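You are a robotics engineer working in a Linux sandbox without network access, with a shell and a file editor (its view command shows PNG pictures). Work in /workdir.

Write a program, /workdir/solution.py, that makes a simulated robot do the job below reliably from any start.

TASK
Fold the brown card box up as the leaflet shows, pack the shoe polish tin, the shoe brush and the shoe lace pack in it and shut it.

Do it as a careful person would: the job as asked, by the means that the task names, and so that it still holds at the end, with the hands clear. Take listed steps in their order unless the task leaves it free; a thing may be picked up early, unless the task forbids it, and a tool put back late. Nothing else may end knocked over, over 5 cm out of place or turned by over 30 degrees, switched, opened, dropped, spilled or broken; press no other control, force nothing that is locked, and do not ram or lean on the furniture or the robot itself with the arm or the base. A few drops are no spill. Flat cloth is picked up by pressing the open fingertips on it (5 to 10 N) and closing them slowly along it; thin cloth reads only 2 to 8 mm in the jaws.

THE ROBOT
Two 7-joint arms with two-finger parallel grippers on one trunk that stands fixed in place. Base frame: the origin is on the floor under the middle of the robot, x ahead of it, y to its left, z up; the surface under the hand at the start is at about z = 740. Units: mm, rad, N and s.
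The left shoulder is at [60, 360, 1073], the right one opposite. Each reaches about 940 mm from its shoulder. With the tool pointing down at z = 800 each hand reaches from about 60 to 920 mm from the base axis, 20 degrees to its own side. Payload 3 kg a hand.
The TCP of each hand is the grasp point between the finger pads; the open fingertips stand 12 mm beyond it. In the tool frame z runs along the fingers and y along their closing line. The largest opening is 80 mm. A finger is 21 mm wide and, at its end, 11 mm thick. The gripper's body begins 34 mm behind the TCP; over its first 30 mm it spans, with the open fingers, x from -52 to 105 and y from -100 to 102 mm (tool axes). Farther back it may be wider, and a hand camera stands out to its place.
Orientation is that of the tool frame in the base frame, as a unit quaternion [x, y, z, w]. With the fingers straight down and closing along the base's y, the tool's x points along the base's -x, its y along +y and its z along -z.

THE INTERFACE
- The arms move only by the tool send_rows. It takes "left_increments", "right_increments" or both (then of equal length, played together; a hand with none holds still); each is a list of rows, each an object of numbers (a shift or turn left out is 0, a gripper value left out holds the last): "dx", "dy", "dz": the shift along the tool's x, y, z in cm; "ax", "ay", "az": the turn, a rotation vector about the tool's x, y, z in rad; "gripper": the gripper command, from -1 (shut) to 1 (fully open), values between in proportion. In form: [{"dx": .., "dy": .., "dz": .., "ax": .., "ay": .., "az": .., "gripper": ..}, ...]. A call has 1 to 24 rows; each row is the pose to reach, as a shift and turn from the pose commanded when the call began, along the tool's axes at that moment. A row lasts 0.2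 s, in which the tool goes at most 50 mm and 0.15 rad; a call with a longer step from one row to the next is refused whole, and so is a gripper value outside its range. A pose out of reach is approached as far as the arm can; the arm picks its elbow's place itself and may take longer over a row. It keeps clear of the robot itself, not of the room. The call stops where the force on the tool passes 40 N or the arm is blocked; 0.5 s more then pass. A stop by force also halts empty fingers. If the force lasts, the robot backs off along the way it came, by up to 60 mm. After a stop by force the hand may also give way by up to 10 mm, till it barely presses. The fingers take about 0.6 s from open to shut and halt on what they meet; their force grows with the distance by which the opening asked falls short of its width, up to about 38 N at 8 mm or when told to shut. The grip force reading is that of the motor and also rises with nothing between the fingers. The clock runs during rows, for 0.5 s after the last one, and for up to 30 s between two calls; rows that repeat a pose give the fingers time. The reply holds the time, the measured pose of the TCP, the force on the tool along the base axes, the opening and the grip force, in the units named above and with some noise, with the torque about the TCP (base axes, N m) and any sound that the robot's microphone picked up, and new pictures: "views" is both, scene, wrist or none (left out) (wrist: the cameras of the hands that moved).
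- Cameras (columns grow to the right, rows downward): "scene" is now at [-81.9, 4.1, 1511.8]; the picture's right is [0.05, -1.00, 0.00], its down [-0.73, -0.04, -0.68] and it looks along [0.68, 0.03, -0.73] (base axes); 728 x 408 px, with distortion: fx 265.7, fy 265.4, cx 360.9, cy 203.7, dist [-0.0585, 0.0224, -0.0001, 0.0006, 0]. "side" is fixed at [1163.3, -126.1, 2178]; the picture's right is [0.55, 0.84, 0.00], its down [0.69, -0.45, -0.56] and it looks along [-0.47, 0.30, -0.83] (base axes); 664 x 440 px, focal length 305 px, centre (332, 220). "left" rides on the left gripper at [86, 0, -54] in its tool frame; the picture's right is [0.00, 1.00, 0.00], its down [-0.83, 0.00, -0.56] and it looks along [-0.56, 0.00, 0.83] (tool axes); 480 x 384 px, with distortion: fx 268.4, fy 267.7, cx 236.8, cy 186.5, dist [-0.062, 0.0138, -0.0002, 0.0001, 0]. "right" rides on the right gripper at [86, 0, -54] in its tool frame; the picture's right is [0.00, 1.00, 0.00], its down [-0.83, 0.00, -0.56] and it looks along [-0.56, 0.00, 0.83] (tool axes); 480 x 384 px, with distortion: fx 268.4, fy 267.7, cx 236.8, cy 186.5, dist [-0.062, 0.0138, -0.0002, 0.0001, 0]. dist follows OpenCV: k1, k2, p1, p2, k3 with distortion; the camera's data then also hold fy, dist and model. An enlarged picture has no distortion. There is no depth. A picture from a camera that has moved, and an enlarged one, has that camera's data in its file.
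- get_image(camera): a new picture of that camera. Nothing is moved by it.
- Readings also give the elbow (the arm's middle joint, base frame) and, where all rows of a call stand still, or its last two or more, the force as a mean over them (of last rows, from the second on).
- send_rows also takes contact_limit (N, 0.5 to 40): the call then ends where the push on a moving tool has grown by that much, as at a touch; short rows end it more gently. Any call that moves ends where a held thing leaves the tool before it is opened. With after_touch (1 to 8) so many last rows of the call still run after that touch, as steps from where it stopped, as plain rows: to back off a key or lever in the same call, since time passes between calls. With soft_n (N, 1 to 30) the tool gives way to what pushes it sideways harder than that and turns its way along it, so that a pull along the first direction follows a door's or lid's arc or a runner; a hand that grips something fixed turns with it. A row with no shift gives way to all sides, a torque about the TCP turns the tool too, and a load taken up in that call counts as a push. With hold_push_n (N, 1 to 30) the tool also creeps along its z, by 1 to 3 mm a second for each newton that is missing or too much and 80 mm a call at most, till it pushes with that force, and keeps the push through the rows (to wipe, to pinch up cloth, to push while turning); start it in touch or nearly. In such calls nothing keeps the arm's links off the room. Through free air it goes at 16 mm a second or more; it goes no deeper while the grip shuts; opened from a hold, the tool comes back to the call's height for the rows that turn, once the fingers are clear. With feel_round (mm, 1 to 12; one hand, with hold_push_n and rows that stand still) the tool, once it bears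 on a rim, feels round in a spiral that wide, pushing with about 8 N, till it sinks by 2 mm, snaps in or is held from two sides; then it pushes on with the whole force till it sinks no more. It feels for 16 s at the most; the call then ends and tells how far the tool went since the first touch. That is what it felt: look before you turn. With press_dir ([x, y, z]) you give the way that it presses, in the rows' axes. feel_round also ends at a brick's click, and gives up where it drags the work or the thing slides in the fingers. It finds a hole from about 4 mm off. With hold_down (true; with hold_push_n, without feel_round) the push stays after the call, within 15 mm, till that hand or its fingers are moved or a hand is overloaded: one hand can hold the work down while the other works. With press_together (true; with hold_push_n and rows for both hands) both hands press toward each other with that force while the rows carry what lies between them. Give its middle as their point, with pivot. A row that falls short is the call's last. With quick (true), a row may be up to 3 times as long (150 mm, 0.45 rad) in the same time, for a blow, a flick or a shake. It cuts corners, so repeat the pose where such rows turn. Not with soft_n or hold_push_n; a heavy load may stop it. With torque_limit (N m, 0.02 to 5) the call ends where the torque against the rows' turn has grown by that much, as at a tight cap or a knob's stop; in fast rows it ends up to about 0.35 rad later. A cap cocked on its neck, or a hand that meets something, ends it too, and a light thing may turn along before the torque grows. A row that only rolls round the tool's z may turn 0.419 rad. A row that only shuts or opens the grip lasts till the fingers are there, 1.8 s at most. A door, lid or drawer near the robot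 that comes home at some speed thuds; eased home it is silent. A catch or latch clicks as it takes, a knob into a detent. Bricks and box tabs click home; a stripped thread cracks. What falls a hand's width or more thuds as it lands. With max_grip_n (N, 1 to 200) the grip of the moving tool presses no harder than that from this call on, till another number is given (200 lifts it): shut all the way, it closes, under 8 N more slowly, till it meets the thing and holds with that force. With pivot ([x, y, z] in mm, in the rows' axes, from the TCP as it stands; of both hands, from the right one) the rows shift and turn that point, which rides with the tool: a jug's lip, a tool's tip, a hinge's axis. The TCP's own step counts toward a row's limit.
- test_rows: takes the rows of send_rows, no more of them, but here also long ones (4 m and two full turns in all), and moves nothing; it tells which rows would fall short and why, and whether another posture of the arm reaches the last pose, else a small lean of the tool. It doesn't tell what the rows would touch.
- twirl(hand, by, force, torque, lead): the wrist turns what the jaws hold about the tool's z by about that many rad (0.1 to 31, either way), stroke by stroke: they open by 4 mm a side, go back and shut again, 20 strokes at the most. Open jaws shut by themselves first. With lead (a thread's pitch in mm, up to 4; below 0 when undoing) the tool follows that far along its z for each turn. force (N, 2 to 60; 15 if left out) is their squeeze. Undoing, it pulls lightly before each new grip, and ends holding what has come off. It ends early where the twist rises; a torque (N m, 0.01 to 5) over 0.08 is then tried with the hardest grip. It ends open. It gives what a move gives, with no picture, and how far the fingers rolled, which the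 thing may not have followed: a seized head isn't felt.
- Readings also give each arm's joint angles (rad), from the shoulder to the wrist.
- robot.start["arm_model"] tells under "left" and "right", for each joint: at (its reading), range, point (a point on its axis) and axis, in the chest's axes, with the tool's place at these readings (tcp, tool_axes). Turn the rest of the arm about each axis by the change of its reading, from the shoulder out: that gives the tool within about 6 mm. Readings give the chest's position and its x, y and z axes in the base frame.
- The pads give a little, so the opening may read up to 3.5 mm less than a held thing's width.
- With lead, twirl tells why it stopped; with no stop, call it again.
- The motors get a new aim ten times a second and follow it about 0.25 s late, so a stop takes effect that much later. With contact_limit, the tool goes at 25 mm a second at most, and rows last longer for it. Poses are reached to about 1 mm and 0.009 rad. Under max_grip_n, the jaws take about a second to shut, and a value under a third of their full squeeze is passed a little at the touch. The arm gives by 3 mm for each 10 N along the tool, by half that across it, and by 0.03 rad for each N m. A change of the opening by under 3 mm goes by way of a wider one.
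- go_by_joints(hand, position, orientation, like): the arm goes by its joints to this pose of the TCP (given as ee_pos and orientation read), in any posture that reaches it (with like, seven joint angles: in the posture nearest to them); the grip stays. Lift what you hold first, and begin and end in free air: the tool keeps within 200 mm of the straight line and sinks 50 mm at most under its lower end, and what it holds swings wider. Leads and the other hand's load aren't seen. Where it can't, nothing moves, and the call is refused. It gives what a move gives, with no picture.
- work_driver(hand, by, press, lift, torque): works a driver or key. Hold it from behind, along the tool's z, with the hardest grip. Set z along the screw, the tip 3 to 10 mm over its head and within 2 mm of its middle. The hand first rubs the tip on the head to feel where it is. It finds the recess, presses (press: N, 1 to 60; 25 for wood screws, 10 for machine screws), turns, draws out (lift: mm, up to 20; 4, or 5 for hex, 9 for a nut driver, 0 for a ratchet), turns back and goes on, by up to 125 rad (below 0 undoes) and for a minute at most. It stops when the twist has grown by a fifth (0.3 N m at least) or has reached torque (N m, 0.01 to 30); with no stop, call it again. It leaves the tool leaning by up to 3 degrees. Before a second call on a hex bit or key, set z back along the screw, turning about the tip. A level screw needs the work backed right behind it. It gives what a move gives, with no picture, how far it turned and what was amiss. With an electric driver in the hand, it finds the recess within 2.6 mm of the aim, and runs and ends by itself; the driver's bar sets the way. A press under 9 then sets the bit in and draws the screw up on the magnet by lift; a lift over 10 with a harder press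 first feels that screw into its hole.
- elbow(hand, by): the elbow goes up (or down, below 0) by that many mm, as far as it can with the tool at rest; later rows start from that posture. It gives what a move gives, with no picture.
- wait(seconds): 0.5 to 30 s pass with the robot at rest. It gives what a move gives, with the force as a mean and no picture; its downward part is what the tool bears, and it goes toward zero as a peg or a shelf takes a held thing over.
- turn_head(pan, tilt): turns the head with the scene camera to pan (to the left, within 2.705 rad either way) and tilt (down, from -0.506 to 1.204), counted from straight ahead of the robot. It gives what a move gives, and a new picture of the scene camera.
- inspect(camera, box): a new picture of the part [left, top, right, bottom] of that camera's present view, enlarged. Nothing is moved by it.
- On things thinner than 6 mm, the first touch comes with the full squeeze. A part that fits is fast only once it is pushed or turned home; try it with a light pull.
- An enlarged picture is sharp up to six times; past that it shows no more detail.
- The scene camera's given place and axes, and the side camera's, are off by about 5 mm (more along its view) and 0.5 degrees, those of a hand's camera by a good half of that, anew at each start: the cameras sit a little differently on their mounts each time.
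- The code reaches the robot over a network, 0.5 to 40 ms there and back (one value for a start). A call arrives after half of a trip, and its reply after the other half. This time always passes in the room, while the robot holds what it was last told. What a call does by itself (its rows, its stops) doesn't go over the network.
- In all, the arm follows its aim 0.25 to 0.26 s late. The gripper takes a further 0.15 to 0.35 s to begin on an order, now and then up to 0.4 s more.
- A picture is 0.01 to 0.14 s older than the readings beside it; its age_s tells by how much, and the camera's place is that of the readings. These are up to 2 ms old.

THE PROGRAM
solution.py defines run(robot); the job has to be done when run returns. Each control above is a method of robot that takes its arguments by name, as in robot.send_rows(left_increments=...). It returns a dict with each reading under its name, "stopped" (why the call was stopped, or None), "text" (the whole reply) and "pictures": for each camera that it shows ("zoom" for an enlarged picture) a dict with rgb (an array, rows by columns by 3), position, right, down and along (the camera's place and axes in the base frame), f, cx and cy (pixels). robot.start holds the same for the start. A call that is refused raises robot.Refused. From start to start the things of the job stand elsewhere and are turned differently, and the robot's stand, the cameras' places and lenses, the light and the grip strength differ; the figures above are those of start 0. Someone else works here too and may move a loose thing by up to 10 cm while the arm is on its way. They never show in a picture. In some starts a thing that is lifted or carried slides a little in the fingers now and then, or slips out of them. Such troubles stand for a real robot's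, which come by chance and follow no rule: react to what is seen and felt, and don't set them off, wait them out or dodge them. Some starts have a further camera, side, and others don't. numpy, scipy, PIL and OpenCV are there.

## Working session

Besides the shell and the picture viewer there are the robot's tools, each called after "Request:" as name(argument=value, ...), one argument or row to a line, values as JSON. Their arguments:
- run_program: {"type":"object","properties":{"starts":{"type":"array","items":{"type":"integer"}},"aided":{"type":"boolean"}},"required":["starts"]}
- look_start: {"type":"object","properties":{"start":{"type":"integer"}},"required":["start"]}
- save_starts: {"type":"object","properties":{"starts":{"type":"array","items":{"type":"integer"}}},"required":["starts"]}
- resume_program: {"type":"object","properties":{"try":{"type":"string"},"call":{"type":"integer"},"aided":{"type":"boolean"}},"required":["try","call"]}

Start 0 reads:
time_s: 0.0
left_ee_pos: [576.1, 190.8, 985.3]
left_orientation: [0.0, 1.0, 0.0, 0.0]
left_contact_force: [0.0, 0.5, -0.4]
left_torque: [-0.03, -0.02, 0.02]
left_finger_gap: 80.0
left_finger_force: 0.0
left_joint angles: [0.204, 0.091, 0.115, 2.192, -0.014, 0.86, 0.326]
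left_elbow: [167.5, 332.3, 1380.5]
right_ee_pos: [510.7, -265.4, 1008.6]
right_orientation: [0.0, 1.0, 0.0, 0.0]
right_contact_force: [0.0, 0.4, 0.2]
right_torque: [0.0, 0.0, 0.0]
right_finger_gap: 80.1
right_finger_force: 0.1
right_joint angles: [0.108, -0.18, 0.098, 2.445, 0.023, 0.874, 0.19]
right_elbow: [82.1, -348.4, 1397.8]
chest position: [0.1, 0.0, 1073.0]
chest axes: [[1.0, 0.0, 0.0], [0.0, 1.0, 0.0], [0.0, 0.0, 1.0]]
head pan, tilt: [0.049, 0.819]
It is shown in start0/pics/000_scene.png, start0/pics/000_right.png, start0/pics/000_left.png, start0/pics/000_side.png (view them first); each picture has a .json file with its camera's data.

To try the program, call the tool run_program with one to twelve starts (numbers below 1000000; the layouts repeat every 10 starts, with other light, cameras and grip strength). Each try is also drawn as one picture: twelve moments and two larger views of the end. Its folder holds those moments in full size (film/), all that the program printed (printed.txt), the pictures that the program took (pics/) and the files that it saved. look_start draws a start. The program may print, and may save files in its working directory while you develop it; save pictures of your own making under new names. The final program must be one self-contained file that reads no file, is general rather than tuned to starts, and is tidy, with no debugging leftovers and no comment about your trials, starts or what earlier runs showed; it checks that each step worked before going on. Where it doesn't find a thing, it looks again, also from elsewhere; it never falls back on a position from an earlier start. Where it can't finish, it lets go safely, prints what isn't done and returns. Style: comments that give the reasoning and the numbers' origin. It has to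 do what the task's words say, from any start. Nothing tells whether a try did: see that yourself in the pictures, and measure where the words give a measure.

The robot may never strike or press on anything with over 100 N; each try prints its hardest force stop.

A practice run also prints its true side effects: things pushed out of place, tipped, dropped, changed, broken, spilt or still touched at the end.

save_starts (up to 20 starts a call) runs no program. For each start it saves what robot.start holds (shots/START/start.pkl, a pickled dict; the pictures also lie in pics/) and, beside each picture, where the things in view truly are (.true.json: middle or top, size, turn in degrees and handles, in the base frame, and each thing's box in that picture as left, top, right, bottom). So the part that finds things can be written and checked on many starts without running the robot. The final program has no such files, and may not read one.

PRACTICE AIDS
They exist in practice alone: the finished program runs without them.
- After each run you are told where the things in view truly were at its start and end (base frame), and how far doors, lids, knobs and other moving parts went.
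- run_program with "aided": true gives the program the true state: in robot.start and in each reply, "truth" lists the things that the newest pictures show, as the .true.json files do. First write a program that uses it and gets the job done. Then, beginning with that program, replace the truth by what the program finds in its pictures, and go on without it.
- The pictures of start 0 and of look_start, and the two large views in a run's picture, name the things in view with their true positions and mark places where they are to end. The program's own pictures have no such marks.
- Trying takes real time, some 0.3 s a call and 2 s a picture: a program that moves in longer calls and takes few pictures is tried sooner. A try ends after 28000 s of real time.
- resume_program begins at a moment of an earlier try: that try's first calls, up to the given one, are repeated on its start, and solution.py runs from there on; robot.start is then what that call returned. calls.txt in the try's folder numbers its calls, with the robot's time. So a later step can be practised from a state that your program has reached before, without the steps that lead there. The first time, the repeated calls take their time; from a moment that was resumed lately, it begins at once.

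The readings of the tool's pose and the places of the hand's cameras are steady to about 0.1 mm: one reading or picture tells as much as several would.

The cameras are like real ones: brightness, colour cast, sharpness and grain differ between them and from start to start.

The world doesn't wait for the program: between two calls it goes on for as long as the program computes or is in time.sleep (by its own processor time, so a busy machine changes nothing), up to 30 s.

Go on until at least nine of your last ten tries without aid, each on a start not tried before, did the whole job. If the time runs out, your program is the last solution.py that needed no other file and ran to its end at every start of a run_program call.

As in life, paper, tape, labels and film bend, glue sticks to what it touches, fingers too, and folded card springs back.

```bash
cd /workdir; ls -laR . | head -50; cat start0/pics/*.json; nproc; free -g; python3 --version
```

```text
.:
total 16
drwxr-xr-x  4 agent agent 4096 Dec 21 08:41 .
drwxr-xr-x 22 root  root  4096 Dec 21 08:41 ..
drwxr-xr-x  2 agent agent 4096 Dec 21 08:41 pics
drwxr-xr-x  3 agent agent 4096 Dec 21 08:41 start0

./pics:
total 8
drwxr-xr-x 2 agent agent 4096 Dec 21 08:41 .
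drwxr-xr-x 4 agent agent 4096 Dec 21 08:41 ..

./start0:
total 12
drwxr-xr-x 3 agent agent 4096 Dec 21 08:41 .
drwxr-xr-x 4 agent agent 4096 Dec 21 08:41 ..
drwxr-xr-x 2 agent agent 4096 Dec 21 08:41 pics

./start0/pics:
total 1320
drwxr-xr-x 2 agent agent   4096 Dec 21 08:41 .
drwxr-xr-x 3 agent agent   4096 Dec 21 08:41 ..
-rw-r--r-- 1 agent agent    272 Jan  1  1970 000_left.json
-rw-r--r-- 1 agent agent 234429 Jan  1  1970 000_left.png
-rw-r--r-- 1 agent agent    273 Jan  1  1970 000_right.json
-rw-r--r-- 1 agent agent 234260 Jan  1  1970 000_right.png
-rw-r--r-- 1 agent agent    273 Jan  1  1970 000_scene.json
-rw-r--r-- 1 agent agent 386279 Jan  1  1970 000_scene.png
-rw-r--r-- 1 agent agent    195 Jan  1  1970 000_side.json
-rw-r--r-- 1 agent agent 460286 Jan  1  1970 000_side.png
{"position": [490.2, 190.8, 1038.8], "right": [-0.0003, 1.0, 0.0006], "down": [0.8271, -0.0001, 0.5621], "along": [0.5621, 0.0007, -0.8271], "f": 268.4, "cx": 236.8, "cy": 186.5, "fy": 267.7, "dist": [-0.062, 0.0138, -0.0002, 0.0001, 0], "model": "radial", "age_s": 0.026}{"position": [424.3, -265.6, 1062.3], "right": [-0.0001, 1.0, 0.0008], "down": [0.8272, -0.0003, 0.5619], "along": [0.5619, 0.0007, -0.8272], "f": 268.4, "cx": 236.8, "cy": 186.5, "fy": 267.7, "dist": [-0.062, 0.0138, -0.0002, 0.0001, 0], "model": "radial", "age_s": 0.052}{"position": [-81.9, 4.1, 1511.8], "right": [0.0497, -0.9988, 0.0], "down": [-0.7295, -0.0363, -0.6831], "along": [0.6822, 0.0339, -0.7304], "f": 265.7, "cx": 360.9, "cy": 203.7, "fy": 265.4, "dist": [-0.0585, 0.0224, -0.0001, 0.0006, 0], "model": "radial", "age_s": 0.024}{"position": [1163.3, -126.1, 2178.0], "right": [0.5453, 0.8382, 0.0], "down": [0.6949, -0.4521, -0.5593], "along": [-0.4688, 0.305, -0.829], "f": 304.7, "cx": 332.0, "cy": 220.0, "age_s":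 0.066}2
               total        used        free      shared  buff/cache   available
Mem:               3           0           3           0           0           3
Swap:              0           0           0
Python 3.13.15
```

View /workdir/start0/pics/000_scene.png

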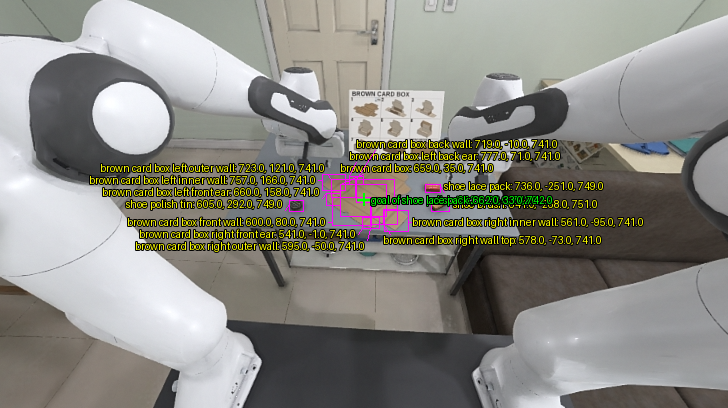

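View /workdir/start0/pics/000_right.png

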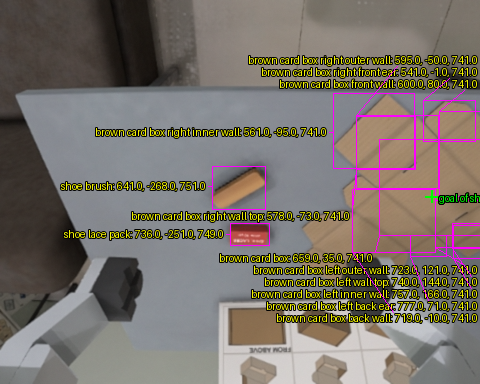

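View /workdir/start0/pics/000_left.png

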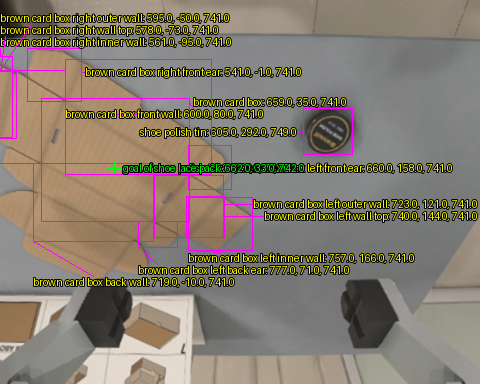

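View /workdir/start0/pics/000_side.png

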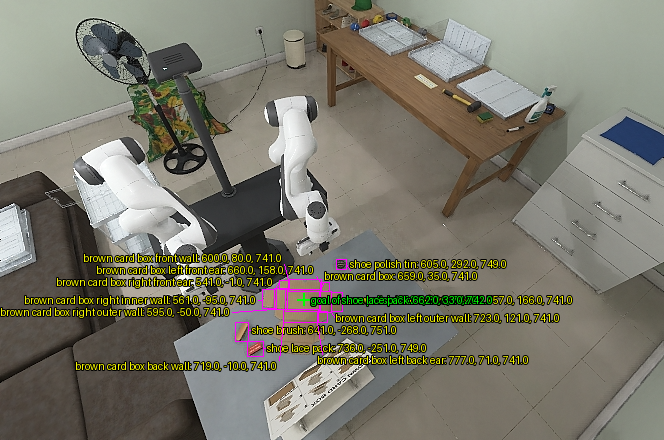

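Request:
save_starts(
  starts=[0,1,2,3,4,5,6,7,8,9,10,11,12,13,14,15,16,17,18,19],
)

```text
shots/0: start.pkl, pics/000_scene.true.json, pics/000_right.true.json, pics/000_left.true.json, pics/000_side.true.json
shots/1: start.pkl, pics/000_scene.true.json, pics/000_right.true.json, pics/000_left.true.json, pics/000_side.true.json
shots/2: start.pkl, pics/000_scene.true.json, pics/000_right.true.json, pics/000_left.true.json, pics/000_side.true.json
shots/3: start.pkl, pics/000_scene.true.json, pics/000_right.true.json, pics/000_left.true.json, pics/000_side.true.json
shots/4: start.pkl, pics/000_scene.true.json, pics/000_right.true.json, pics/000_left.true.json, pics/000_side.true.json
shots/5: start.pkl, pics/000_scene.true.json, pics/000_right.true.json, pics/000_left.true.json, pics/000_side.true.json
shots/6: start.pkl, pics/000_scene.true.json, pics/000_right.true.json, pics/000_left.true.json, pics/000_side.true.json
shots/7: start.pkl, pics/000_scene.true.json, pics/000_right.true.json, pics/000_left.true.json, pics/000_side.true.json
shots/8: start.pkl, pics/000_scene.true.json, pics/000_right.true.json, pics/000_left.true.json, pics/000_side.true.json
shots/9: start.pkl, pics/000_scene.true.json, pics/000_right.true.json, pics/000_left.true.json, pics/000_side.true.json
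shots/10: start.pkl, pics/000_scene.true.json, pics/000_right.true.json, pics/000_left.true.json, pics/000_side.true.json
shots/11: start.pkl, pics/000_scene.true.json, pics/000_right.true.json, pics/000_left.true.json, pics/000_side.true.json
shots/12: start.pkl, pics/000_scene.true.json, pics/000_right.true.json, pics/000_left.true.json, pics/000_side.true.json
shots/13: start.pkl, pics/000_scene.true.json, pics/000_right.true.json, pics/000_left.true.json, pics/000_side.true.json
shots/14: start.pkl, pics/000_scene.true.json, pics/000_right.true.json, pics/000_left.true.json, pics/000_side.true.json
shots/15: start.pkl, pics/000_scene.true.json, pics/000_right.true.json, pics/000_left.true.json, pics/000_side.true.json
shots/16: start.pkl, pics/000_scene.true.json, pics/000_right.true.json, pics/000_left.true.json, pics/000_side.true.json
shots/17: start.pkl, pics/000_scene.true.json, pics/000_right.true.json, pics/000_left.true.json, pics/000_side.true.json
shots/18: start.pkl, pics/000_scene.true.json, pics/000_right.true.json, pics/000_left.true.json, pics/000_side.true.json
shots/19: start.pkl, pics/000_scene.true.json, pics/000_right.true.json, pics/000_left.true.json, pics/000_side.true.json
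```

```bash
cd /workdir; ls shots/0 shots/0/pics; python3 -c "
import json
d=json.load(open('shots/0/pics/000_scene.true.json'))
print(type(d))
for t in (d if isinstance(d,list) else d.items()): print(t)
"; python3 -c "
import pickle
d=pickle.load(open('shots/0/start.pkl','rb'))
for k,v in d.items():
    if k=='pictures': print(k, {c:{kk:(vv.shape if hasattr(vv,'shape') else vv) for kk,vv in p.items()} for c,p in v.items()})
    else: print(k, v)
"
```

```text
shots/0:
pics
start.pkl

shots/0/pics:
000_left.json
000_left.png
000_left.true.json
000_right.json
000_right.png
000_right.true.json
000_scene.json
000_scene.png
000_scene.true.json
000_side.json
000_side.png
000_side.true.json
<class 'dict'>
('time_s', 0.0)
('things', [{'name': 'brown card box', 'centre': [659.0, 35.0, 741.0], 'size': [161.0, 97.0, 2.0], 'yaw': -127.0, 'tilt': 0, 'foot_top_z': [740.0, 742.0], 'box': [340, 184, 386, 216]}, {'name': 'shoe polish tin', 'centre': [605.0, 292.0, 749.0], 'size': [50.0, 50.0, 19.0], 'yaw': -121.0, 'tilt': 0, 'foot_top_z': [740.0, 759.0], 'box': [289, 200, 303, 211]}, {'name': 'brown card box inside', 'top': [662.0, 33.0, 742.0], 'size': [122.0, 71.0], 'yaw': -127.0}, {'name': 'shoe brush', 'centre': [641.0, -268.0, 751.0], 'size': [80.0, 26.0, 23.0], 'yaw': -54.0, 'tilt': 0, 'foot_top_z': [740.0, 763.0], 'box': [431, 197, 449, 211]}, {'name': 'shoe lace pack', 'centre': [736.0, -251.0, 749.0], 'size': [60.0, 30.0, 18.0], 'yaw': -92.0, 'tilt': 0, 'foot_top_z': [740.0, 758.0], 'box': [425, 184, 440, 192]}, {'name': 'brown card box left front ear', 'centre': [660.0, 158.0, 741.0], 'handles': [[673.0, 169.0, 741.0]], 'moves': 'turns', 'axis': [0.8, -0.6, 0.0], 'pivot': [646.0, 143.0, 741.0], 'now': -0.0, 'shut_open': [90.0, 0.0], 'box': [326, 193, 340, 205]}, {'name': 'brown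 card box front wall', 'centre': [600.0, 80.0, 741.0], 'moves': 'turns', 'axis': [0.6, 0.8, 0.0], 'pivot': [620.0, 64.0, 741.0], 'now': 0.0, 'shut_open': [90.0, 0.0], 'box': [332, 197, 370, 225]}, {'name': 'brown card box left outer wall', 'centre': [723.0, 121.0, 741.0], 'moves': 'turns', 'axis': [0.8, -0.6, 0.0], 'pivot': [707.0, 100.0, 741.0], 'now': -0.0, 'shut_open': [90.0, 0.0], 'box': [331, 179, 355, 197]}, {'name': 'brown card box left wall top', 'centre': [740.0, 144.0, 741.0], 'moves': 'turns', 'axis': [0.8, -0.6, 0.0], 'pivot': [739.0, 142.0, 741.0], 'now': -0.0, 'shut_open': [90.0, 0.0]}, {'name': 'brown card box left inner wall', 'centre': [757.0, 166.0, 741.0], 'handles': [[767.0, 180.0, 741.0]], 'moves': 'turns', 'axis': [0.8, -0.6, 0.0], 'pivot': [741.0, 145.0, 741.0], 'now': -0.0, 'shut_open': [90.0, 0.0], 'box': [322, 174, 345, 190]}, {'name': 'brown card box right front ear', 'centre': [541.0, -1.0, 741.0], 'handles': [[535.0, -15.0, 741.0]], 'moves': 'turns', 'axis': [-0.8, 0.6, 0.0], 'pivot': [552.0, 17.0, 741.0], 'now': -0.0, 'shut_open': [90.0, 0.0], 'box': [362, 217, 379, 228]}, {'name': 'brown card box right inner wall', 'centre': [561.0, -95.0, 741.0], 'handles': [[551.0, -110.0, 741.0]], 'moves': 'turns', 'axis': [-0.8, 0.6, 0.0], 'pivot': [577.0, -75.0, 741.0], 'now': -0.0, 'shut_open': [90.0, 0.0], 'box': [384, 210, 408, 231]}, {'name': 'brown card box right wall top', 'centre': [578.0, -73.0, 741.0], 'moves': 'turns', 'axis': [-0.8, 0.6, 0.0], 'pivot': [579.0, -71.0, 741.0], 'now': -0.0, 'shut_open': [90.0, 0.0], 'box': [383, 209, 397, 224]}, {'name': 'brown card box left back ear', 'centre': [777.0, 71.0, 741.0], 'handles': [[783.0, 86.0, 741.0]], 'moves': 'turns', 'axis': [0.8, -0.6, 0.0], 'pivot': [766.0, 53.0, 741.0], 'now': 0.0, 'shut_open':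 [90.0, 0.0], 'box': [349, 176, 363, 184]}, {'name': 'brown card box right outer wall', 'centre': [595.0, -50.0, 741.0], 'moves': 'turns', 'axis': [-0.8, 0.6, 0.0], 'pivot': [611.0, -29.0, 741.0], 'now': -0.0, 'shut_open': [90.0, 0.0], 'box': [371, 202, 397, 224]}, {'name': 'brown card box back wall', 'centre': [719.0, -10.0, 741.0], 'moves': 'turns', 'axis': [-0.6, -0.8, 0.0], 'pivot': [698.0, 6.0, 741.0], 'now': -0.0, 'shut_open': [90.0, 0.0], 'box': [356, 179, 394, 202]}])
stopped None
text time_s: 0.0
left_ee_pos: [576.1, 190.8, 985.3]
left_orientation: [0.0, 1.0, 0.0, 0.0]
left_contact_force: [0.0, 0.5, -0.4]
left_torque: [-0.03, -0.02, 0.02]
left_finger_gap: 80.0
left_finger_force: 0.0
left_joint angles: [0.204, 0.091, 0.115, 2.192, -0.014, 0.86, 0.326]
left_elbow: [167.5, 332.3, 1380.5]
right_ee_pos: [510.7, -265.4, 1008.6]
right_orientation: [0.0, 1.0, 0.0, 0.0]
right_contact_force: [0.0, 0.4, 0.2]
right_torque: [0.0, 0.0, 0.0]
right_finger_gap: 80.1
right_finger_force: 0.1
right_joint angles: [0.108, -0.18, 0.098, 2.445, 0.023, 0.874, 0.19]
right_elbow: [82.1, -348.4, 1397.8]
chest position: [0.1, 0.0, 1073.0]
chest axes: [[1.0, 0.0, 0.0], [0.0, 1.0, 0.0], [0.0, 0.0, 1.0]]
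head pan, tilt: [0.049, 0.819]
time_s 0.0
left_ee_pos [576.1, 190.8, 985.3]
left_orientation [0.0, 1.0, 0.0, 0.0]
left_contact_force [0.0, 0.5, -0.4]
left_torque [-0.03, -0.02, 0.02]
left_finger_gap 80.0
left_finger_force 0.0
left_joint angles [0.204, 0.091, 0.115, 2.192, -0.014, 0.86, 0.326]
left_elbow [167.5, 332.3, 1380.5]
right_ee_pos [510.7, -265.4, 1008.6]
right_orientation [0.0, 1.0, 0.0, 0.0]
right_contact_force [0.0, 0.4, 0.2]
right_torque [0.0, 0.0, 0.0]
right_finger_gap 80.1
right_finger_force 0.1
right_joint angles [0.108, -0.18, 0.098, 2.445, 0.023, 0.874, 0.19]
right_elbow [82.1, -348.4, 1397.8]
chest position [0.1, 0.0, 1073.0]
chest axes [[1.0, 0.0, 0.0], [0.0, 1.0, 0.0], [0.0, 0.0, 1.0]]
head pan, tilt [0.049, 0.819]
pictures {'scene': {'position': (3,), 'right': (3,), 'down': (3,), 'along': (3,), 'f': 265.7, 'cx': 360.9, 'cy': 203.7, 'fy': 265.4, 'dist': (5,), 'model': 'radial', 'age_s': 0.024, 'rgb': (408, 728, 3)}, 'right': {'position': (3,), 'right': (3,), 'down': (3,), 'along': (3,), 'f': 268.4, 'cx': 236.8, 'cy': 186.5, 'fy': 267.7, 'dist': (5,), 'model': 'radial', 'age_s': 0.052, 'rgb': (384, 480, 3)}, 'left': {'position': (3,), 'right': (3,), 'down': (3,), 'along': (3,), 'f': 268.4, 'cx': 236.8, 'cy': 186.5, 'fy': 267.7, 'dist': (5,), 'model': 'radial', 'age_s': 0.026, 'rgb': (384, 480, 3)}, 'side': {'position': (3,), 'right': (3,), 'down': (3,), 'along': (3,), 'f': 304.7, 'cx': 332.0, 'cy': 220.0, 'age_s': 0.066, 'rgb': (440, 664, 3)}}
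arm_model {'left': {'at': [0.20333, 0.09006, 0.11467, 2.19231, -0.01361, 0.85992, 0.32655], 'range': [[-2.86234, 2.86234], [-1.72788, 1.72788], [-2.86234, 2.86234], [0.10472, 3.03687], [-2.86234, 2.86234], [-0.57596, 3.12414], [-3.64774, 2.07694]], 'point': [[60.0, 360.0, 0.0], [60.0, 360.0, 0.0], [87.8, 354.3, 314.7], [165.9, 328.5, 307.3], [492.8, 219.0, 119.3], [492.8, 219.0, 119.3], [576.2, 190.8, 12.3]], 'axis': [[0.0, 0.0, -1.0], [0.202, 0.9794, 0.0], [-0.0881, 0.0182, -0.9959], [0.3123, 0.9499, -0.0103], [-0.7177, 0.243, 0.6525], [0.3207, 0.9472, 0.0], [0.0001, 0.0, 1.0]], 'slides': [False, False, False, False, False, False, False], 'tcp': [576.2, 190.8, -87.7], 'tool_axes': [[-1.0, -0.0001, 0.0001], [-0.0001, 1.0, 0.0], [-0.0001, 0.0, -1.0]]}, 'right': {'at': [0.10856, -0.17977, 0.09739, 2.44608, 0.02269, 0.87458, 0.18989], 'range': [[-2.86234, 2.86234], [-1.72788, 1.72788], [-2.86234, 2.86234], [0.10472, 3.03687], [-2.86234, 2.86234], [-0.57596, 3.12414], [-3.64774, 2.07694]], 'point': [[60.0, -360.0, 0.0], [60.0, -360.0, 0.0], [3.8, -366.1, 310.9], [83.3, -349.4, 325.6], [424.2, -281.9, 142.6], [424.2, -281.9, 142.6], [510.6, -265.3, 35.6]], 'axis': [[0.0, 0.0, 1.0], [-0.1084, 0.9941, 0.0], [-0.1777, -0.0194, 0.9839], [-0.203, 0.979, -0.0174], [0.7535, 0.1449, -0.6413], [-0.1888, 0.982, 0.0001], [0.0, 0.0001, -1.0]], 'slides': [False, False, False, False, False, False, False], 'tcp': [510.6, -265.3, -64.4], 'tool_axes': [[-1.0, 0.0001, 0.0], [0.0001, 1.0, 0.0001], [0.0, 0.0001, -1.0]]}}
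```

```bash
cd /workdir; cat > /tmp/summ.py <<'E'
import json,glob,pickle
for s in range(20):
    th={}
    for f in glob.glob(f'shots/{s}/pics/*.true.json'):
        for t in json.load(open(f))['things']: th[t['name']]=t
    d=pickle.load(open(f'shots/{s}/start.pkl','rb'))
    print('==',s,d['left_ee_pos'],d['right_ee_pos'],d['head pan, tilt'],list(d['pictures']))
    for n,t in th.items():
        if 'size' in t: print('   ',n,t.get('centre',t.get('top')),t['size'],t['yaw'])
    if s==0:
        for n,t in th.items(): print(t)
E
python3 /tmp/summ.py
```

```text
== 0 [576.1, 190.8, 985.3] [510.7, -265.4, 1008.6] [0.049, 0.819] ['scene', 'right', 'left', 'side']
    brown card box [659.0, 35.0, 741.0] [161.0, 97.0, 2.0] -127.0
    shoe polish tin [605.0, 292.0, 749.0] [50.0, 50.0, 19.0] -121.0
    brown card box inside [662.0, 33.0, 742.0] [122.0, 71.0] -127.0
    shoe brush [641.0, -268.0, 751.0] [80.0, 26.0, 23.0] -54.0
    shoe lace pack [736.0, -251.0, 749.0] [60.0, 30.0, 18.0] -92.0
{'name': 'brown card box', 'centre': [659.0, 35.0, 741.0], 'size': [161.0, 97.0, 2.0], 'yaw': -127.0, 'tilt': 0, 'foot_top_z': [740.0, 742.0], 'box': [41, 98, 189, 221]}
{'name': 'shoe polish tin', 'centre': [605.0, 292.0, 749.0], 'size': [50.0, 50.0, 19.0], 'yaw': -121.0, 'tilt': 0, 'foot_top_z': [740.0, 759.0], 'box': [303, 108, 352, 154]}
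{'name': 'brown card box inside', 'top': [662.0, 33.0, 742.0], 'size': [122.0, 71.0], 'yaw': -127.0}
{'name': 'shoe brush', 'centre': [641.0, -268.0, 751.0], 'size': [80.0, 26.0, 23.0], 'yaw': -54.0, 'tilt': 0, 'foot_top_z': [740.0, 763.0]}
{'name': 'shoe lace pack', 'centre': [736.0, -251.0, 749.0], 'size': [60.0, 30.0, 18.0], 'yaw': -92.0, 'tilt': 0, 'foot_top_z': [740.0, 758.0]}
{'name': 'brown card box left front ear', 'centre': [660.0, 158.0, 741.0], 'handles': [[673.0, 169.0, 741.0]], 'moves': 'turns', 'axis': [0.8, -0.6, 0.0], 'pivot': [646.0, 143.0, 741.0], 'now': -0.0, 'shut_open': [90.0, 0.0], 'box': [188, 145, 231, 189]}
{'name': 'brown card box front wall', 'centre': [600.0, 80.0, 741.0], 'moves': 'turns', 'axis': [0.6, 0.8, 0.0], 'pivot': [620.0, 64.0, 741.0], 'now': 0.0, 'shut_open': [90.0, 0.0], 'box': [65, 59, 211, 174]}
{'name': 'brown card box left outer wall', 'centre': [723.0, 121.0, 741.0], 'moves': 'turns', 'axis': [0.8, -0.6, 0.0], 'pivot': [707.0, 100.0, 741.0], 'now': -0.0, 'shut_open': [90.0, 0.0], 'box': [154, 175, 223, 237]}
{'name': 'brown card box left wall top', 'centre': [740.0, 144.0, 741.0], 'moves': 'turns', 'axis': [0.8, -0.6, 0.0], 'pivot': [739.0, 142.0, 741.0], 'now': -0.0, 'shut_open': [90.0, 0.0], 'box': [186, 196, 224, 237]}
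{'name': 'brown card box left inner wall', 'centre': [757.0, 166.0, 741.0], 'handles': [[767.0, 180.0, 741.0]], 'moves': 'turns', 'axis': [0.8, -0.6, 0.0], 'pivot': [741.0, 145.0, 741.0], 'now': -0.0, 'shut_open': [90.0, 0.0], 'box': [188, 197, 252, 250]}
{'name': 'brown card box right front ear', 'centre': [541.0, -1.0, 741.0], 'handles': [[535.0, -15.0, 741.0]], 'moves': 'turns', 'axis': [-0.8, 0.6, 0.0], 'pivot': [552.0, 17.0, 741.0], 'now': -0.0, 'shut_open': [90.0, 0.0], 'box': [27, 48, 81, 101]}
{'name': 'brown card box right inner wall', 'centre': [561.0, -95.0, 741.0], 'handles': [[551.0, -110.0, 741.0]], 'moves': 'turns', 'axis': [-0.8, 0.6, 0.0], 'pivot': [577.0, -75.0, 741.0], 'now': -0.0, 'shut_open': [90.0, 0.0], 'box': [-16, 56, 12, 137]}
{'name': 'brown card box right wall top', 'centre': [578.0, -73.0, 741.0], 'moves': 'turns', 'axis': [-0.8, 0.6, 0.0], 'pivot': [579.0, -71.0, 741.0], 'now': -0.0, 'shut_open': [90.0, 0.0], 'box': [-5, 71, 16, 138]}
{'name': 'brown card box left back ear', 'centre': [777.0, 71.0, 741.0], 'handles': [[783.0, 86.0, 741.0]], 'moves': 'turns', 'axis': [0.8, -0.6, 0.0], 'pivot': [766.0, 53.0, 741.0], 'now': 0.0, 'shut_open': [90.0, 0.0], 'box': [138, 221, 177, 247]}
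{'name': 'brown card box right outer wall', 'centre': [595.0, -50.0, 741.0], 'moves': 'turns', 'axis': [-0.8, 0.6, 0.0], 'pivot': [611.0, -29.0, 741.0], 'now': -0.0, 'shut_open': [90.0, 0.0], 'box': [-2, 70, 65, 163]}
{'name': 'brown card box back wall', 'centre': [719.0, -10.0, 741.0], 'moves': 'turns', 'axis': [-0.6, -0.8, 0.0], 'pivot': [698.0, 6.0, 741.0], 'now': -0.0, 'shut_open': [90.0, 0.0], 'box': [33, 163, 153, 241]}Traceback (most recent call last):
  File "/tmp/summ.py", line 7, in <module>
    print('==',s,d['left_ee_pos'],d['right_ee_pos'],d['head pan, tilt'],list(d['pictures']))
                                                    ~^^^^^^^^^^^^^^^^^^
KeyError: 'head pan, tilt'
```

```bash
cd /workdir; sed -i "s/d\['head pan, tilt'\]/d.get('head pan, tilt')/; s/if s==0:/if s==-1:/" /tmp/summ.py; python3 /tmp/summ.py; python3 -c "
import pickle
d=pickle.load(open('shots/1/start.pkl','rb'));print(d['text']); print(d.keys())"
```

```text
== 0 [576.1, 190.8, 985.3] [510.7, -265.4, 1008.6] [0.049, 0.819] ['scene', 'right', 'left', 'side']
    brown card box [659.0, 35.0, 741.0] [161.0, 97.0, 2.0] -127.0
    shoe polish tin [605.0, 292.0, 749.0] [50.0, 50.0, 19.0] -121.0
    brown card box inside [662.0, 33.0, 742.0] [122.0, 71.0] -127.0
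    shoe brush [641.0, -268.0, 751.0] [80.0, 26.0, 23.0] -54.0
    shoe lace pack [736.0, -251.0, 749.0] [60.0, 30.0, 18.0] -92.0
== 1 [502.9, 163.8, 1053.7] [555.5, -307.2, 1020.9] None ['scene', 'right', 'left', 'side']
    brown card box [640.0, 74.0, 741.0] [161.0, 97.0, 2.0] -71.0
    shoe polish tin [625.0, 293.0, 749.0] [50.0, 50.0, 19.0] -71.0
    brown card box inside [644.0, 75.0, 742.0] [122.0, 71.0] -71.0
    shoe brush [624.0, -272.0, 751.0] [80.0, 26.0, 23.0] -96.0
    shoe lace pack [733.0, -318.0, 749.0] [60.0, 30.0, 18.0] -86.0
== 2 [609.0, 244.7, 1006.4] [478.3, -227.6, 1021.5] [0.286, 0.665] ['scene', 'right', 'left', 'side']
    brown card box [638.0, 65.0, 741.0] [161.0, 97.0, 2.0] -61.0
    shoe polish tin [667.0, 319.0, 749.0] [50.0, 50.0, 19.0] -68.0
    brown card box inside [642.0, 67.0, 742.0] [122.0, 71.0] -61.0
    shoe brush [610.0, -318.0, 751.0] [80.0, 26.0, 23.0] -91.0
    shoe lace pack [732.0, -312.0, 749.0] [60.0, 30.0, 18.0] -77.0
== 3 [489.4, 167.0, 1016.6] [513.3, -182.0, 1022.4] None ['scene', 'right', 'left', 'side']
    brown card box [647.0, 76.0, 741.0] [161.0, 97.0, 2.0] -110.0
    shoe polish tin [619.0, 326.0, 749.0] [50.0, 50.0, 19.0] -111.0
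    brown card box inside [651.0, 75.0, 742.0] [122.0, 71.0] -110.0
    shoe brush [657.0, -292.0, 751.0] [80.0, 26.0, 23.0] -103.0
    shoe lace pack [726.0, -321.0, 749.0] [60.0, 30.0, 18.0] -86.0
== 4 [488.4, 242.2, 1000.4] [555.4, -259.2, 973.4] None ['scene', 'right', 'left', 'side']
    brown card box [645.0, 62.0, 741.0] [161.0, 97.0, 2.0] -66.0
    shoe polish tin [640.0, 306.0, 749.0] [50.0, 50.0, 19.0] -111.0
    brown card box inside [649.0, 63.0, 742.0] [122.0, 71.0] -66.0
    shoe brush [627.0, -278.0, 751.0] [80.0, 26.0, 23.0] -88.0
    shoe lace pack [725.0, -288.0, 749.0] [60.0, 30.0, 18.0] -90.0
== 5 [514.5, 148.6, 1067.9] [490.8, -226.4, 1029.3] [-0.084, 0.799] ['scene', 'right', 'left', 'side']
    brown card box [631.0, -54.0, 741.0] [161.0, 97.0, 2.0] -103.0
    shoe polish tin [666.0, 297.0, 749.0] [50.0, 50.0, 19.0] -101.0
    brown card box inside [635.0, -55.0, 742.0] [122.0, 71.0] -103.0
    shoe brush [619.0, -309.0, 751.0] [80.0, 26.0, 23.0] -75.0
    shoe lace pack [727.0, -329.0, 749.0] [60.0, 30.0, 18.0] -82.0
== 6 [560.6, 240.1, 1017.4] [560.6, -331.4, 1009.1] [-0.005, 0.791] ['scene', 'right', 'left', 'side']
    brown card box [654.0, 24.0, 741.0] [161.0, 97.0, 2.0] -62.0
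    shoe polish tin [661.0, 277.0, 749.0] [50.0, 50.0, 19.0] -99.0
    brown card box inside [657.0, 26.0, 742.0] [122.0, 71.0] -62.0
    shoe brush [640.0, -274.0, 751.0] [80.0, 26.0, 23.0] -59.0
    shoe lace pack [740.0, -285.0, 749.0] [60.0, 30.0, 18.0] -90.0
== 7 [641.1, 229.1, 1064.8] [521.2, -313.6, 998.7] [-0.044, 0.773] ['scene', 'right', 'left', 'side']
    brown card box [633.0, -49.0, 741.0] [161.0, 97.0, 2.0] -105.0
    shoe polish tin [669.0, 330.0, 749.0] [50.0, 50.0, 19.0] -91.0
    brown card box inside [637.0, -50.0, 742.0] [122.0, 71.0] -105.0
    shoe brush [623.0, -312.0, 751.0] [80.0, 26.0, 23.0] -101.0
    shoe lace pack [736.0, -328.0, 749.0] [60.0, 30.0, 18.0] -91.0
== 8 [601.7, 194.5, 1008.1] [525.1, -324.9, 1072.3] None ['scene', 'right', 'left', 'side']
    brown card box [655.0, -27.0, 741.0] [161.0, 97.0, 2.0] -118.0
    shoe polish tin [656.0, 278.0, 749.0] [50.0, 50.0, 19.0] -76.0
    brown card box inside [658.0, -29.0, 742.0] [122.0, 71.0] -118.0
    shoe brush [648.0, -281.0, 751.0] [80.0, 26.0, 23.0] -78.0
    shoe lace pack [722.0, -268.0, 749.0] [60.0, 30.0, 18.0] -69.0
== 9 [567.8, 224.0, 1081.8] [472.6, -250.6, 1028.2] [-0.065, 0.782] ['scene', 'right', 'left', 'side']
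    brown card box [613.0, -2.0, 741.0] [161.0, 97.0, 2.0] -90.0
    shoe polish tin [624.0, 334.0, 749.0] [50.0, 50.0, 19.0] -86.0
    brown card box inside [617.0, -2.0, 742.0] [122.0, 71.0] -90.0
    shoe brush [615.0, -334.0, 751.0] [80.0, 26.0, 23.0] -88.0
    shoe lace pack [728.0, -262.0, 749.0] [60.0, 30.0, 18.0] -78.0
== 10 [566.8, 192.6, 1019.2] [497.8, -192.1, 1030.2] [0.075, 0.819] ['scene', 'right', 'left', 'side']
    brown card box [659.0, 35.0, 741.0] [161.0, 97.0, 2.0] -127.0
    shoe polish tin [605.0, 292.0, 749.0] [50.0, 50.0, 19.0] -121.0
    brown card box inside [662.0, 33.0, 742.0] [122.0, 71.0] -127.0
    shoe brush [641.0, -268.0, 751.0] [80.0, 26.0, 23.0] -54.0
    shoe lace pack [736.0, -251.0, 749.0] [60.0, 30.0, 18.0] -92.0
== 11 [554.5, 212.9, 997.8] [550.7, -236.7, 982.8] None ['scene', 'right', 'left', 'side']
    brown card box [640.0, 74.0, 741.0] [161.0, 97.0, 2.0] -71.0
    shoe polish tin [625.0, 293.0, 749.0] [50.0, 50.0, 19.0] -71.0
    brown card box inside [644.0, 75.0, 742.0] [122.0, 71.0] -71.0
    shoe brush [624.0, -272.0, 751.0] [80.0, 26.0, 23.0] -96.0
    shoe lace pack [733.0, -318.0, 749.0] [60.0, 30.0, 18.0] -86.0
== 12 [490.0, 238.7, 1000.6] [592.3, -288.6, 989.0] [0.014, 0.824] ['scene', 'right', 'left', 'side']
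    brown card box [638.0, 65.0, 741.0] [161.0, 97.0, 2.0] -61.0
    shoe polish tin [667.0, 319.0, 749.0] [50.0, 50.0, 19.0] -68.0
    brown card box inside [642.0, 67.0, 742.0] [122.0, 71.0] -61.0
    shoe brush [610.0, -318.0, 751.0] [80.0, 26.0, 23.0] -91.0
    shoe lace pack [732.0, -312.0, 749.0] [60.0, 30.0, 18.0] -77.0
== 13 [505.8, 214.4, 1049.7] [648.9, -223.3, 1059.1] None ['scene', 'right', 'left', 'side']
    brown card box [647.0, 76.0, 741.0] [161.0, 97.0, 2.0] -110.0
    shoe polish tin [619.0, 326.0, 749.0] [50.0, 50.0, 19.0] -111.0
    brown card box inside [651.0, 75.0, 742.0] [122.0, 71.0] -110.0
    shoe brush [657.0, -292.0, 751.0] [80.0, 26.0, 23.0] -103.0
    shoe lace pack [726.0, -321.0, 749.0] [60.0, 30.0, 18.0] -86.0
== 14 [499.6, 195.7, 1026.5] [535.7, -236.5, 1079.3] [0.028, 0.813] ['scene', 'right', 'left', 'side']
    brown card box [645.0, 62.0, 741.0] [161.0, 97.0, 2.0] -66.0
    shoe polish tin [640.0, 306.0, 749.0] [50.0, 50.0, 19.0] -111.0
    brown card box inside [649.0, 63.0, 742.0] [122.0, 71.0] -66.0
    shoe brush [627.0, -278.0, 751.0] [80.0, 26.0, 23.0] -88.0
    shoe lace pack [725.0, -288.0, 749.0] [60.0, 30.0, 18.0] -90.0
== 15 [536.2, 112.7, 1062.9] [507.4, -252.0, 984.8] None ['scene', 'right', 'left', 'side']
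    brown card box [631.0, -54.0, 741.0] [161.0, 97.0, 2.0] -103.0
    shoe polish tin [666.0, 297.0, 749.0] [50.0, 50.0, 19.0] -101.0
    brown card box inside [635.0, -55.0, 742.0] [122.0, 71.0] -103.0
    shoe brush [619.0, -309.0, 751.0] [80.0, 26.0, 23.0] -75.0
    shoe lace pack [727.0, -329.0, 749.0] [60.0, 30.0, 18.0] -82.0
== 16 [496.2, 147.6, 1060.4] [482.3, -291.1, 1011.4] None ['scene', 'right', 'left', 'side']
    brown card box [654.0, 24.0, 741.0] [161.0, 97.0, 2.0] -62.0
    shoe polish tin [661.0, 277.0, 749.0] [50.0, 50.0, 19.0] -99.0
    brown card box inside [657.0, 26.0, 742.0] [122.0, 71.0] -62.0
    shoe brush [640.0, -274.0, 751.0] [80.0, 26.0, 23.0] -59.0
    shoe lace pack [740.0, -285.0, 749.0] [60.0, 30.0, 18.0] -90.0
== 17 [663.8, 206.6, 1021.9] [597.4, -273.7, 976.7] [0.038, 0.824] ['scene', 'right', 'left', 'side']
    brown card box [633.0, -49.0, 741.0] [161.0, 97.0, 2.0] -105.0
    shoe polish tin [669.0, 330.0, 749.0] [50.0, 50.0, 19.0] -91.0
    brown card box inside [637.0, -50.0, 742.0] [122.0, 71.0] -105.0
    shoe brush [623.0, -312.0, 751.0] [80.0, 26.0, 23.0] -101.0
    shoe lace pack [736.0, -328.0, 749.0] [60.0, 30.0, 18.0] -91.0
== 18 [525.7, 128.2, 1016.6] [620.7, -270.4, 1011.7] None ['scene', 'right', 'left', 'side']
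    brown card box [655.0, -27.0, 741.0] [161.0, 97.0, 2.0] -118.0
    shoe polish tin [656.0, 278.0, 749.0] [50.0, 50.0, 19.0] -76.0
    brown card box inside [658.0, -29.0, 742.0] [122.0, 71.0] -118.0
    shoe brush [648.0, -281.0, 751.0] [80.0, 26.0, 23.0] -78.0
    shoe lace pack [722.0, -268.0, 749.0] [60.0, 30.0, 18.0] -69.0
== 19 [530.3, 137.1, 988.3] [483.0, -272.0, 1020.1] [-0.014, 0.789] ['scene', 'right', 'left', 'side']
    brown card box [613.0, -2.0, 741.0] [161.0, 97.0, 2.0] -90.0
    shoe polish tin [624.0, 334.0, 749.0] [50.0, 50.0, 19.0] -86.0
    brown card box inside [617.0, -2.0, 742.0] [122.0, 71.0] -90.0
    shoe brush [615.0, -334.0, 751.0] [80.0, 26.0, 23.0] -88.0
    shoe lace pack [728.0, -262.0, 749.0] [60.0, 30.0, 18.0] -78.0
time_s: 0.0
left_ee_pos: [502.9, 163.8, 1053.7]
left_orientation: [0.0, 1.0, 0.0, 0.0]
left_contact_force: [0.9, 0.1, -0.1]
left_torque: [-0.01, 0.03, 0.0]
left_finger_gap: 80.0
left_finger_force: 0.0
left_joint angles: [0.314, -0.169, 0.099, 2.309, 0.019, 1.0, 0.401]
left_elbow: [83.0, 344.7, 1398.6]
right_ee_pos: [555.5, -307.2, 1020.9]
right_orientation: [0.0, 1.0, 0.0, 0.0]
right_contact_force: [-0.6, -0.5, -0.2]
right_torque: [-0.01, -0.01, 0.02]
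right_finger_gap: 80.1
right_finger_force: 0.1
right_joint angles: [0.063, -0.086, 0.044, 2.307, 0.005, 0.92, 0.103]
right_elbow: [113.9, -353.3, 1394.8]
chest position: [0.1, 0.2, 1072.9]
chest axes: [[1.0, 0.0, 0.0], [0.0, 1.0, 0.0], [0.0, 0.0, 1.0]]
dict_keys(['stopped', 'text', 'time_s', 'left_ee_pos', 'left_orientation', 'left_contact_force', 'left_torque', 'left_finger_gap', 'left_finger_force', 'left_joint angles', 'left_elbow', 'right_ee_pos', 'right_orientation', 'right_contact_force', 'right_torque', 'right_finger_gap', 'right_finger_force', 'right_joint angles', 'right_elbow', 'chest position', 'chest axes', 'pictures', 'arm_model'])
```

```bash
cd /workdir; cat > solution.py <<'E'
import numpy as np
def run(robot):
    print(robot.start['text'])
    print([t for t in robot.start.get('truth',[])])
    r=robot.inspect(camera='scene', box=[340,80,455,150])
    print(r['text']); print({k:v for k,v in r['pictures']['zoom'].items() if k!='rgb'})
    r=robot.inspect(camera='scene', box=[310,160,430,240])
    r=robot.inspect(camera='right', box=[210,290,450,384])
    print(dir(robot))
E
python3 -c "
from PIL import Image
ims=[Image.open(f'shots/{s}/pics/000_scene.png') for s in [0,1,3,4,8,9]]
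print([i.size for i in ims])
W=Image.new('RGB',(728*2,408*3))
for k,i in enumerate(ims): W.paste(i,((k%2)*728,(k//2)*408))
W.save('/tmp/m.png')"; cat shots/1/pics/000_scene.json
```

```text
[(728, 408), (728, 408), (728, 408), (728, 408), (728, 408), (728, 408)]
{"position": [-900.4, 2132.5, 2153.5], "right": [-0.6257, -0.78, 0.0], "down": [-0.6515, 0.5226, -0.55], "along": [0.429, -0.3442, -0.8351], "f": 230.6, "cx": 360.9, "cy": 203.7, "fy": 230.4, "dist": [-0.0585, 0.0224, -0.0001, 0.0006, 0], "model": "radial", "age_s": 0.075}
```

Request:
run_program(
  starts=[0],
  aided=true,
)

```text
start 0: the program ran to its end; ended at 0 s after 3 calls; force stops 0; side effects: none; picture: runs/002_start0/film.png
truly, at the start (base frame, mm): brown card box middle [659.0, 35.0, 741.0], turned -127.0 degrees; shoe polish tin middle [605.0, 292.0, 749.0], turned -121.0 degrees; brown card box inside top [662.0, 33.0, 742.0], turned -127.0 degrees; shoe brush middle [641.0, -268.0, 751.0], turned -54.0 degrees; shoe lace pack middle [736.0, -251.0, 749.0], turned -92.0 degrees; brown card box left front ear middle [660.0, 158.0, 741.0], turned to -0.0 degrees (shut 90.0, open 0.0); brown card box front wall middle [600.0, 80.0, 741.0], turned to 0.0 degrees (shut 90.0, open 0.0); brown card box left outer wall middle [723.0, 121.0, 741.0], turned to -0.0 degrees (shut 90.0, open 0.0); brown card box left wall top middle [740.0, 144.0, 741.0], turned to -0.0 degrees (shut 90.0, open 0.0); brown card box left inner wall middle [757.0, 166.0, 741.0], turned to -0.0 degrees (shut 90.0, open 0.0); brown card box right front ear middle [541.0, -1.0, 741.0], turned to -0.0 degrees (shut 90.0, open 0.0); brown card box right inner wall middle [561.0, -95.0, 741.0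], turned to -0.0 degrees (shut 90.0, open 0.0); brown card box right wall top middle [578.0, -73.0, 741.0], turned to -0.0 degrees (shut 90.0, open 0.0); brown card box left back ear middle [777.0, 71.0, 741.0], turned to 0.0 degrees (shut 90.0, open 0.0); brown card box right outer wall middle [595.0, -50.0, 741.0], turned to -0.0 degrees (shut 90.0, open 0.0); brown card box back wall middle [719.0, -10.0, 741.0], turned to -0.0 degrees (shut 90.0, open 0.0)
truly, at the end (base frame, mm): brown card box middle [659.0, 35.0, 741.0], turned -127.0 degrees; shoe polish tin middle [605.0, 292.0, 749.0], turned -121.0 degrees; brown card box inside top [662.0, 33.0, 742.0], turned -127.0 degrees; shoe brush middle [641.0, -268.0, 751.0], turned -54.0 degrees; shoe lace pack middle [736.0, -251.0, 749.0], turned -92.0 degrees; brown card box left front ear middle [660.0, 158.0, 741.0], turned to -0.0 degrees (shut 90.0, open 0.0); brown card box front wall middle [600.0, 80.0, 741.0], turned to 0.0 degrees (shut 90.0, open 0.0); brown card box left outer wall middle [723.0, 121.0, 741.0], turned to -0.0 degrees (shut 90.0, open 0.0); brown card box left wall top middle [740.0, 144.0, 741.0], turned to -0.0 degrees (shut 90.0, open 0.0); brown card box left inner wall middle [757.0, 166.0, 741.0], turned to -0.0 degrees (shut 90.0, open 0.0); brown card box right front ear middle [541.0, -1.0, 741.0], turned to -0.0 degrees (shut 90.0, open 0.0); brown card box right inner wall middle [561.0, -95.0, 741.0], turned to -0.0 degrees (shut 90.0, open 0.0); brown card box right wall top middle [578.0, -73.0, 741.0], turned to -0.0 degrees (shut 90.0, open 0.0); brown card box left back ear middle [777.0, 71.0, 741.0], turned to 0.0 degrees (shut 90.0, open 0.0); brown card box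 right outer wall middle [595.0, -50.0, 741.0], turned to -0.0 degrees (shut 90.0, open 0.0); brown card box back wall middle [719.0, -10.0, 741.0], turned to -0.0 degrees (shut 90.0, open 0.0)
truly, parts that move: brown card box left front ear turns from 90 (shut) to 0 (open) degrees: -0 at the start, -0 to -0 on the way, -0 at the end; brown card box front wall turns from 90 (shut) to 0 (open) degrees: 0 at the start, 0 to 0 on the way, 0 at the end; brown card box left outer wall turns from 90 (shut) to 0 (open) degrees: -0 at the start, -0 to -0 on the way, -0 at the end; brown card box left wall top turns from 90 (shut) to 0 (open) degrees: -0 at the start, -0 to -0 on the way, -0 at the end; brown card box left inner wall turns from 90 (shut) to 0 (open) degrees: -0 at the start, -0 to -0 on the way, -0 at the end; brown card box right front ear turns from 90 (shut) to 0 (open) degrees: -0 at the start, -0 to -0 on the way, -0 at the end; brown card box right inner wall turns from 90 (shut) to 0 (open) degrees: -0 at the start, -0 to -0 on the way, -0 at the end; brown card box right wall top turns from 90 (shut) to 0 (open) degrees: -0 at the start, -0 to -0 on the way, -0 at the end
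axis': [0.8, -0.6, 0.0], 'pivot': [707.0, 100.0, 741.0], 'now': -0.0, 'shut_open': [90.0, 0.0]}, {'name': 'brown card box left wall top', 'centre': [740.0, 144.0, 741.0], 'moves': 'turns', 'axis': [0.8, -0.6, 0.0], 'pivot': [739.0, 142.0, 741.0], 'now': -0.0, 'shut_open': [90.0, 0.0]}, {'name': 'brown card box left inner wall', 'centre': [757.0, 166.0, 741.0], 'handles': [[767.0, 180.0, 741.0]], 'moves': 'turns', 'axis': [0.8, -0.6, 0.0], 'pivot': [741.0, 145.0, 741.0], 'now': -0.0, 'shut_open': [90.0, 0.0]}, {'name': 'brown card box right front ear', 'centre': [541.0, -1.0, 741.0], 'handles': [[535.0, -15.0, 741.0]], 'moves': 'turns', 'axis': [-0.8, 0.6, 0.0], 'pivot': [552.0, 17.0, 741.0], 'now': -0.0, 'shut_open': [90.0, 0.0]}, {'name': 'brown card box right inner wall', 'centre': [561.0, -95.0, 741.0], 'handles': [[551.0, -110.0, 741.0]], 'moves': 'turns', 'axis': [-0.8, 0.6, 0.0], 'pivot': [577.0, -75.0, 741.0], 'now': -0.0, 'shut_open': [90.0, 0.0]}, {'name': 'brown card box right wall top', 'centre': [578.0, -73.0, 741.0], 'moves': 'turns', 'axis': [-0.8, 0.6, 0.0], 'pivot': [579.0, -71.0, 741.0], 'now': -0.0, 'shut_open': [90.0, 0.0]}, {'name': 'brown card box left back ear', 'centre': [777.0, 71.0, 741.0], 'handles': [[783.0, 86.0, 741.0]], 'moves': 'turns', 'axis': [0.8, -0.6, 0.0], 'pivot': [766.0, 53.0, 741.0], 'now': 0.0, 'shut_open': [90.0, 0.0]}, {'name': 'brown card box right outer wall', 'centre': [595.0, -50.0, 741.0], 'moves': 'turns', 'axis': [-0.8, 0.6, 0.0], 'pivot': [611.0, -29.0, 741.0], 'now': -0.0, 'shut_open': [90.0, 0.0]}, {'name': 'brown card box back wall', 'centre': [719.0, -10.0, 741.0], 'moves': 'turns', 'axis': [-0.6, -0.8, 0.0], 'pivot': [698.0, 6.0, 741.0], 'now': -0.0, 'shut_open': [90.0, 0.0]}]
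5.67 times; it has an f, cx and cy of its own
{'position': array([ -81.9,    4.1, 1511.8]), 'right': array([ 0.0497, -0.9988,  0.    ]), 'down': array([-0.7295, -0.0363, -0.6831]), 'along': array([ 0.6822,  0.0339, -0.7304]), 'f': 1506.3, 'cx': 152.6, 'cy': 714.4, 'age_s': 0.051}
['Refused', '__class__', '__delattr__', '__dict__', '__dir__', '__doc__', '__eq__', '__firstlineno__', '__format__', '__ge__', '__getattr__', '__getattribute__', '__getstate__', '__gt__', '__hash__', '__init__', '__init_subclass__', '__le__', '__lt__', '__module__', '__ne__', '__new__', '__reduce__', '__reduce_ex__', '__repr__', '__setattr__', '__sizeof__', '__static_attributes__', '__str__', '__subclasshook__', '__weakref__', '_answer', '_n', 'start']
```

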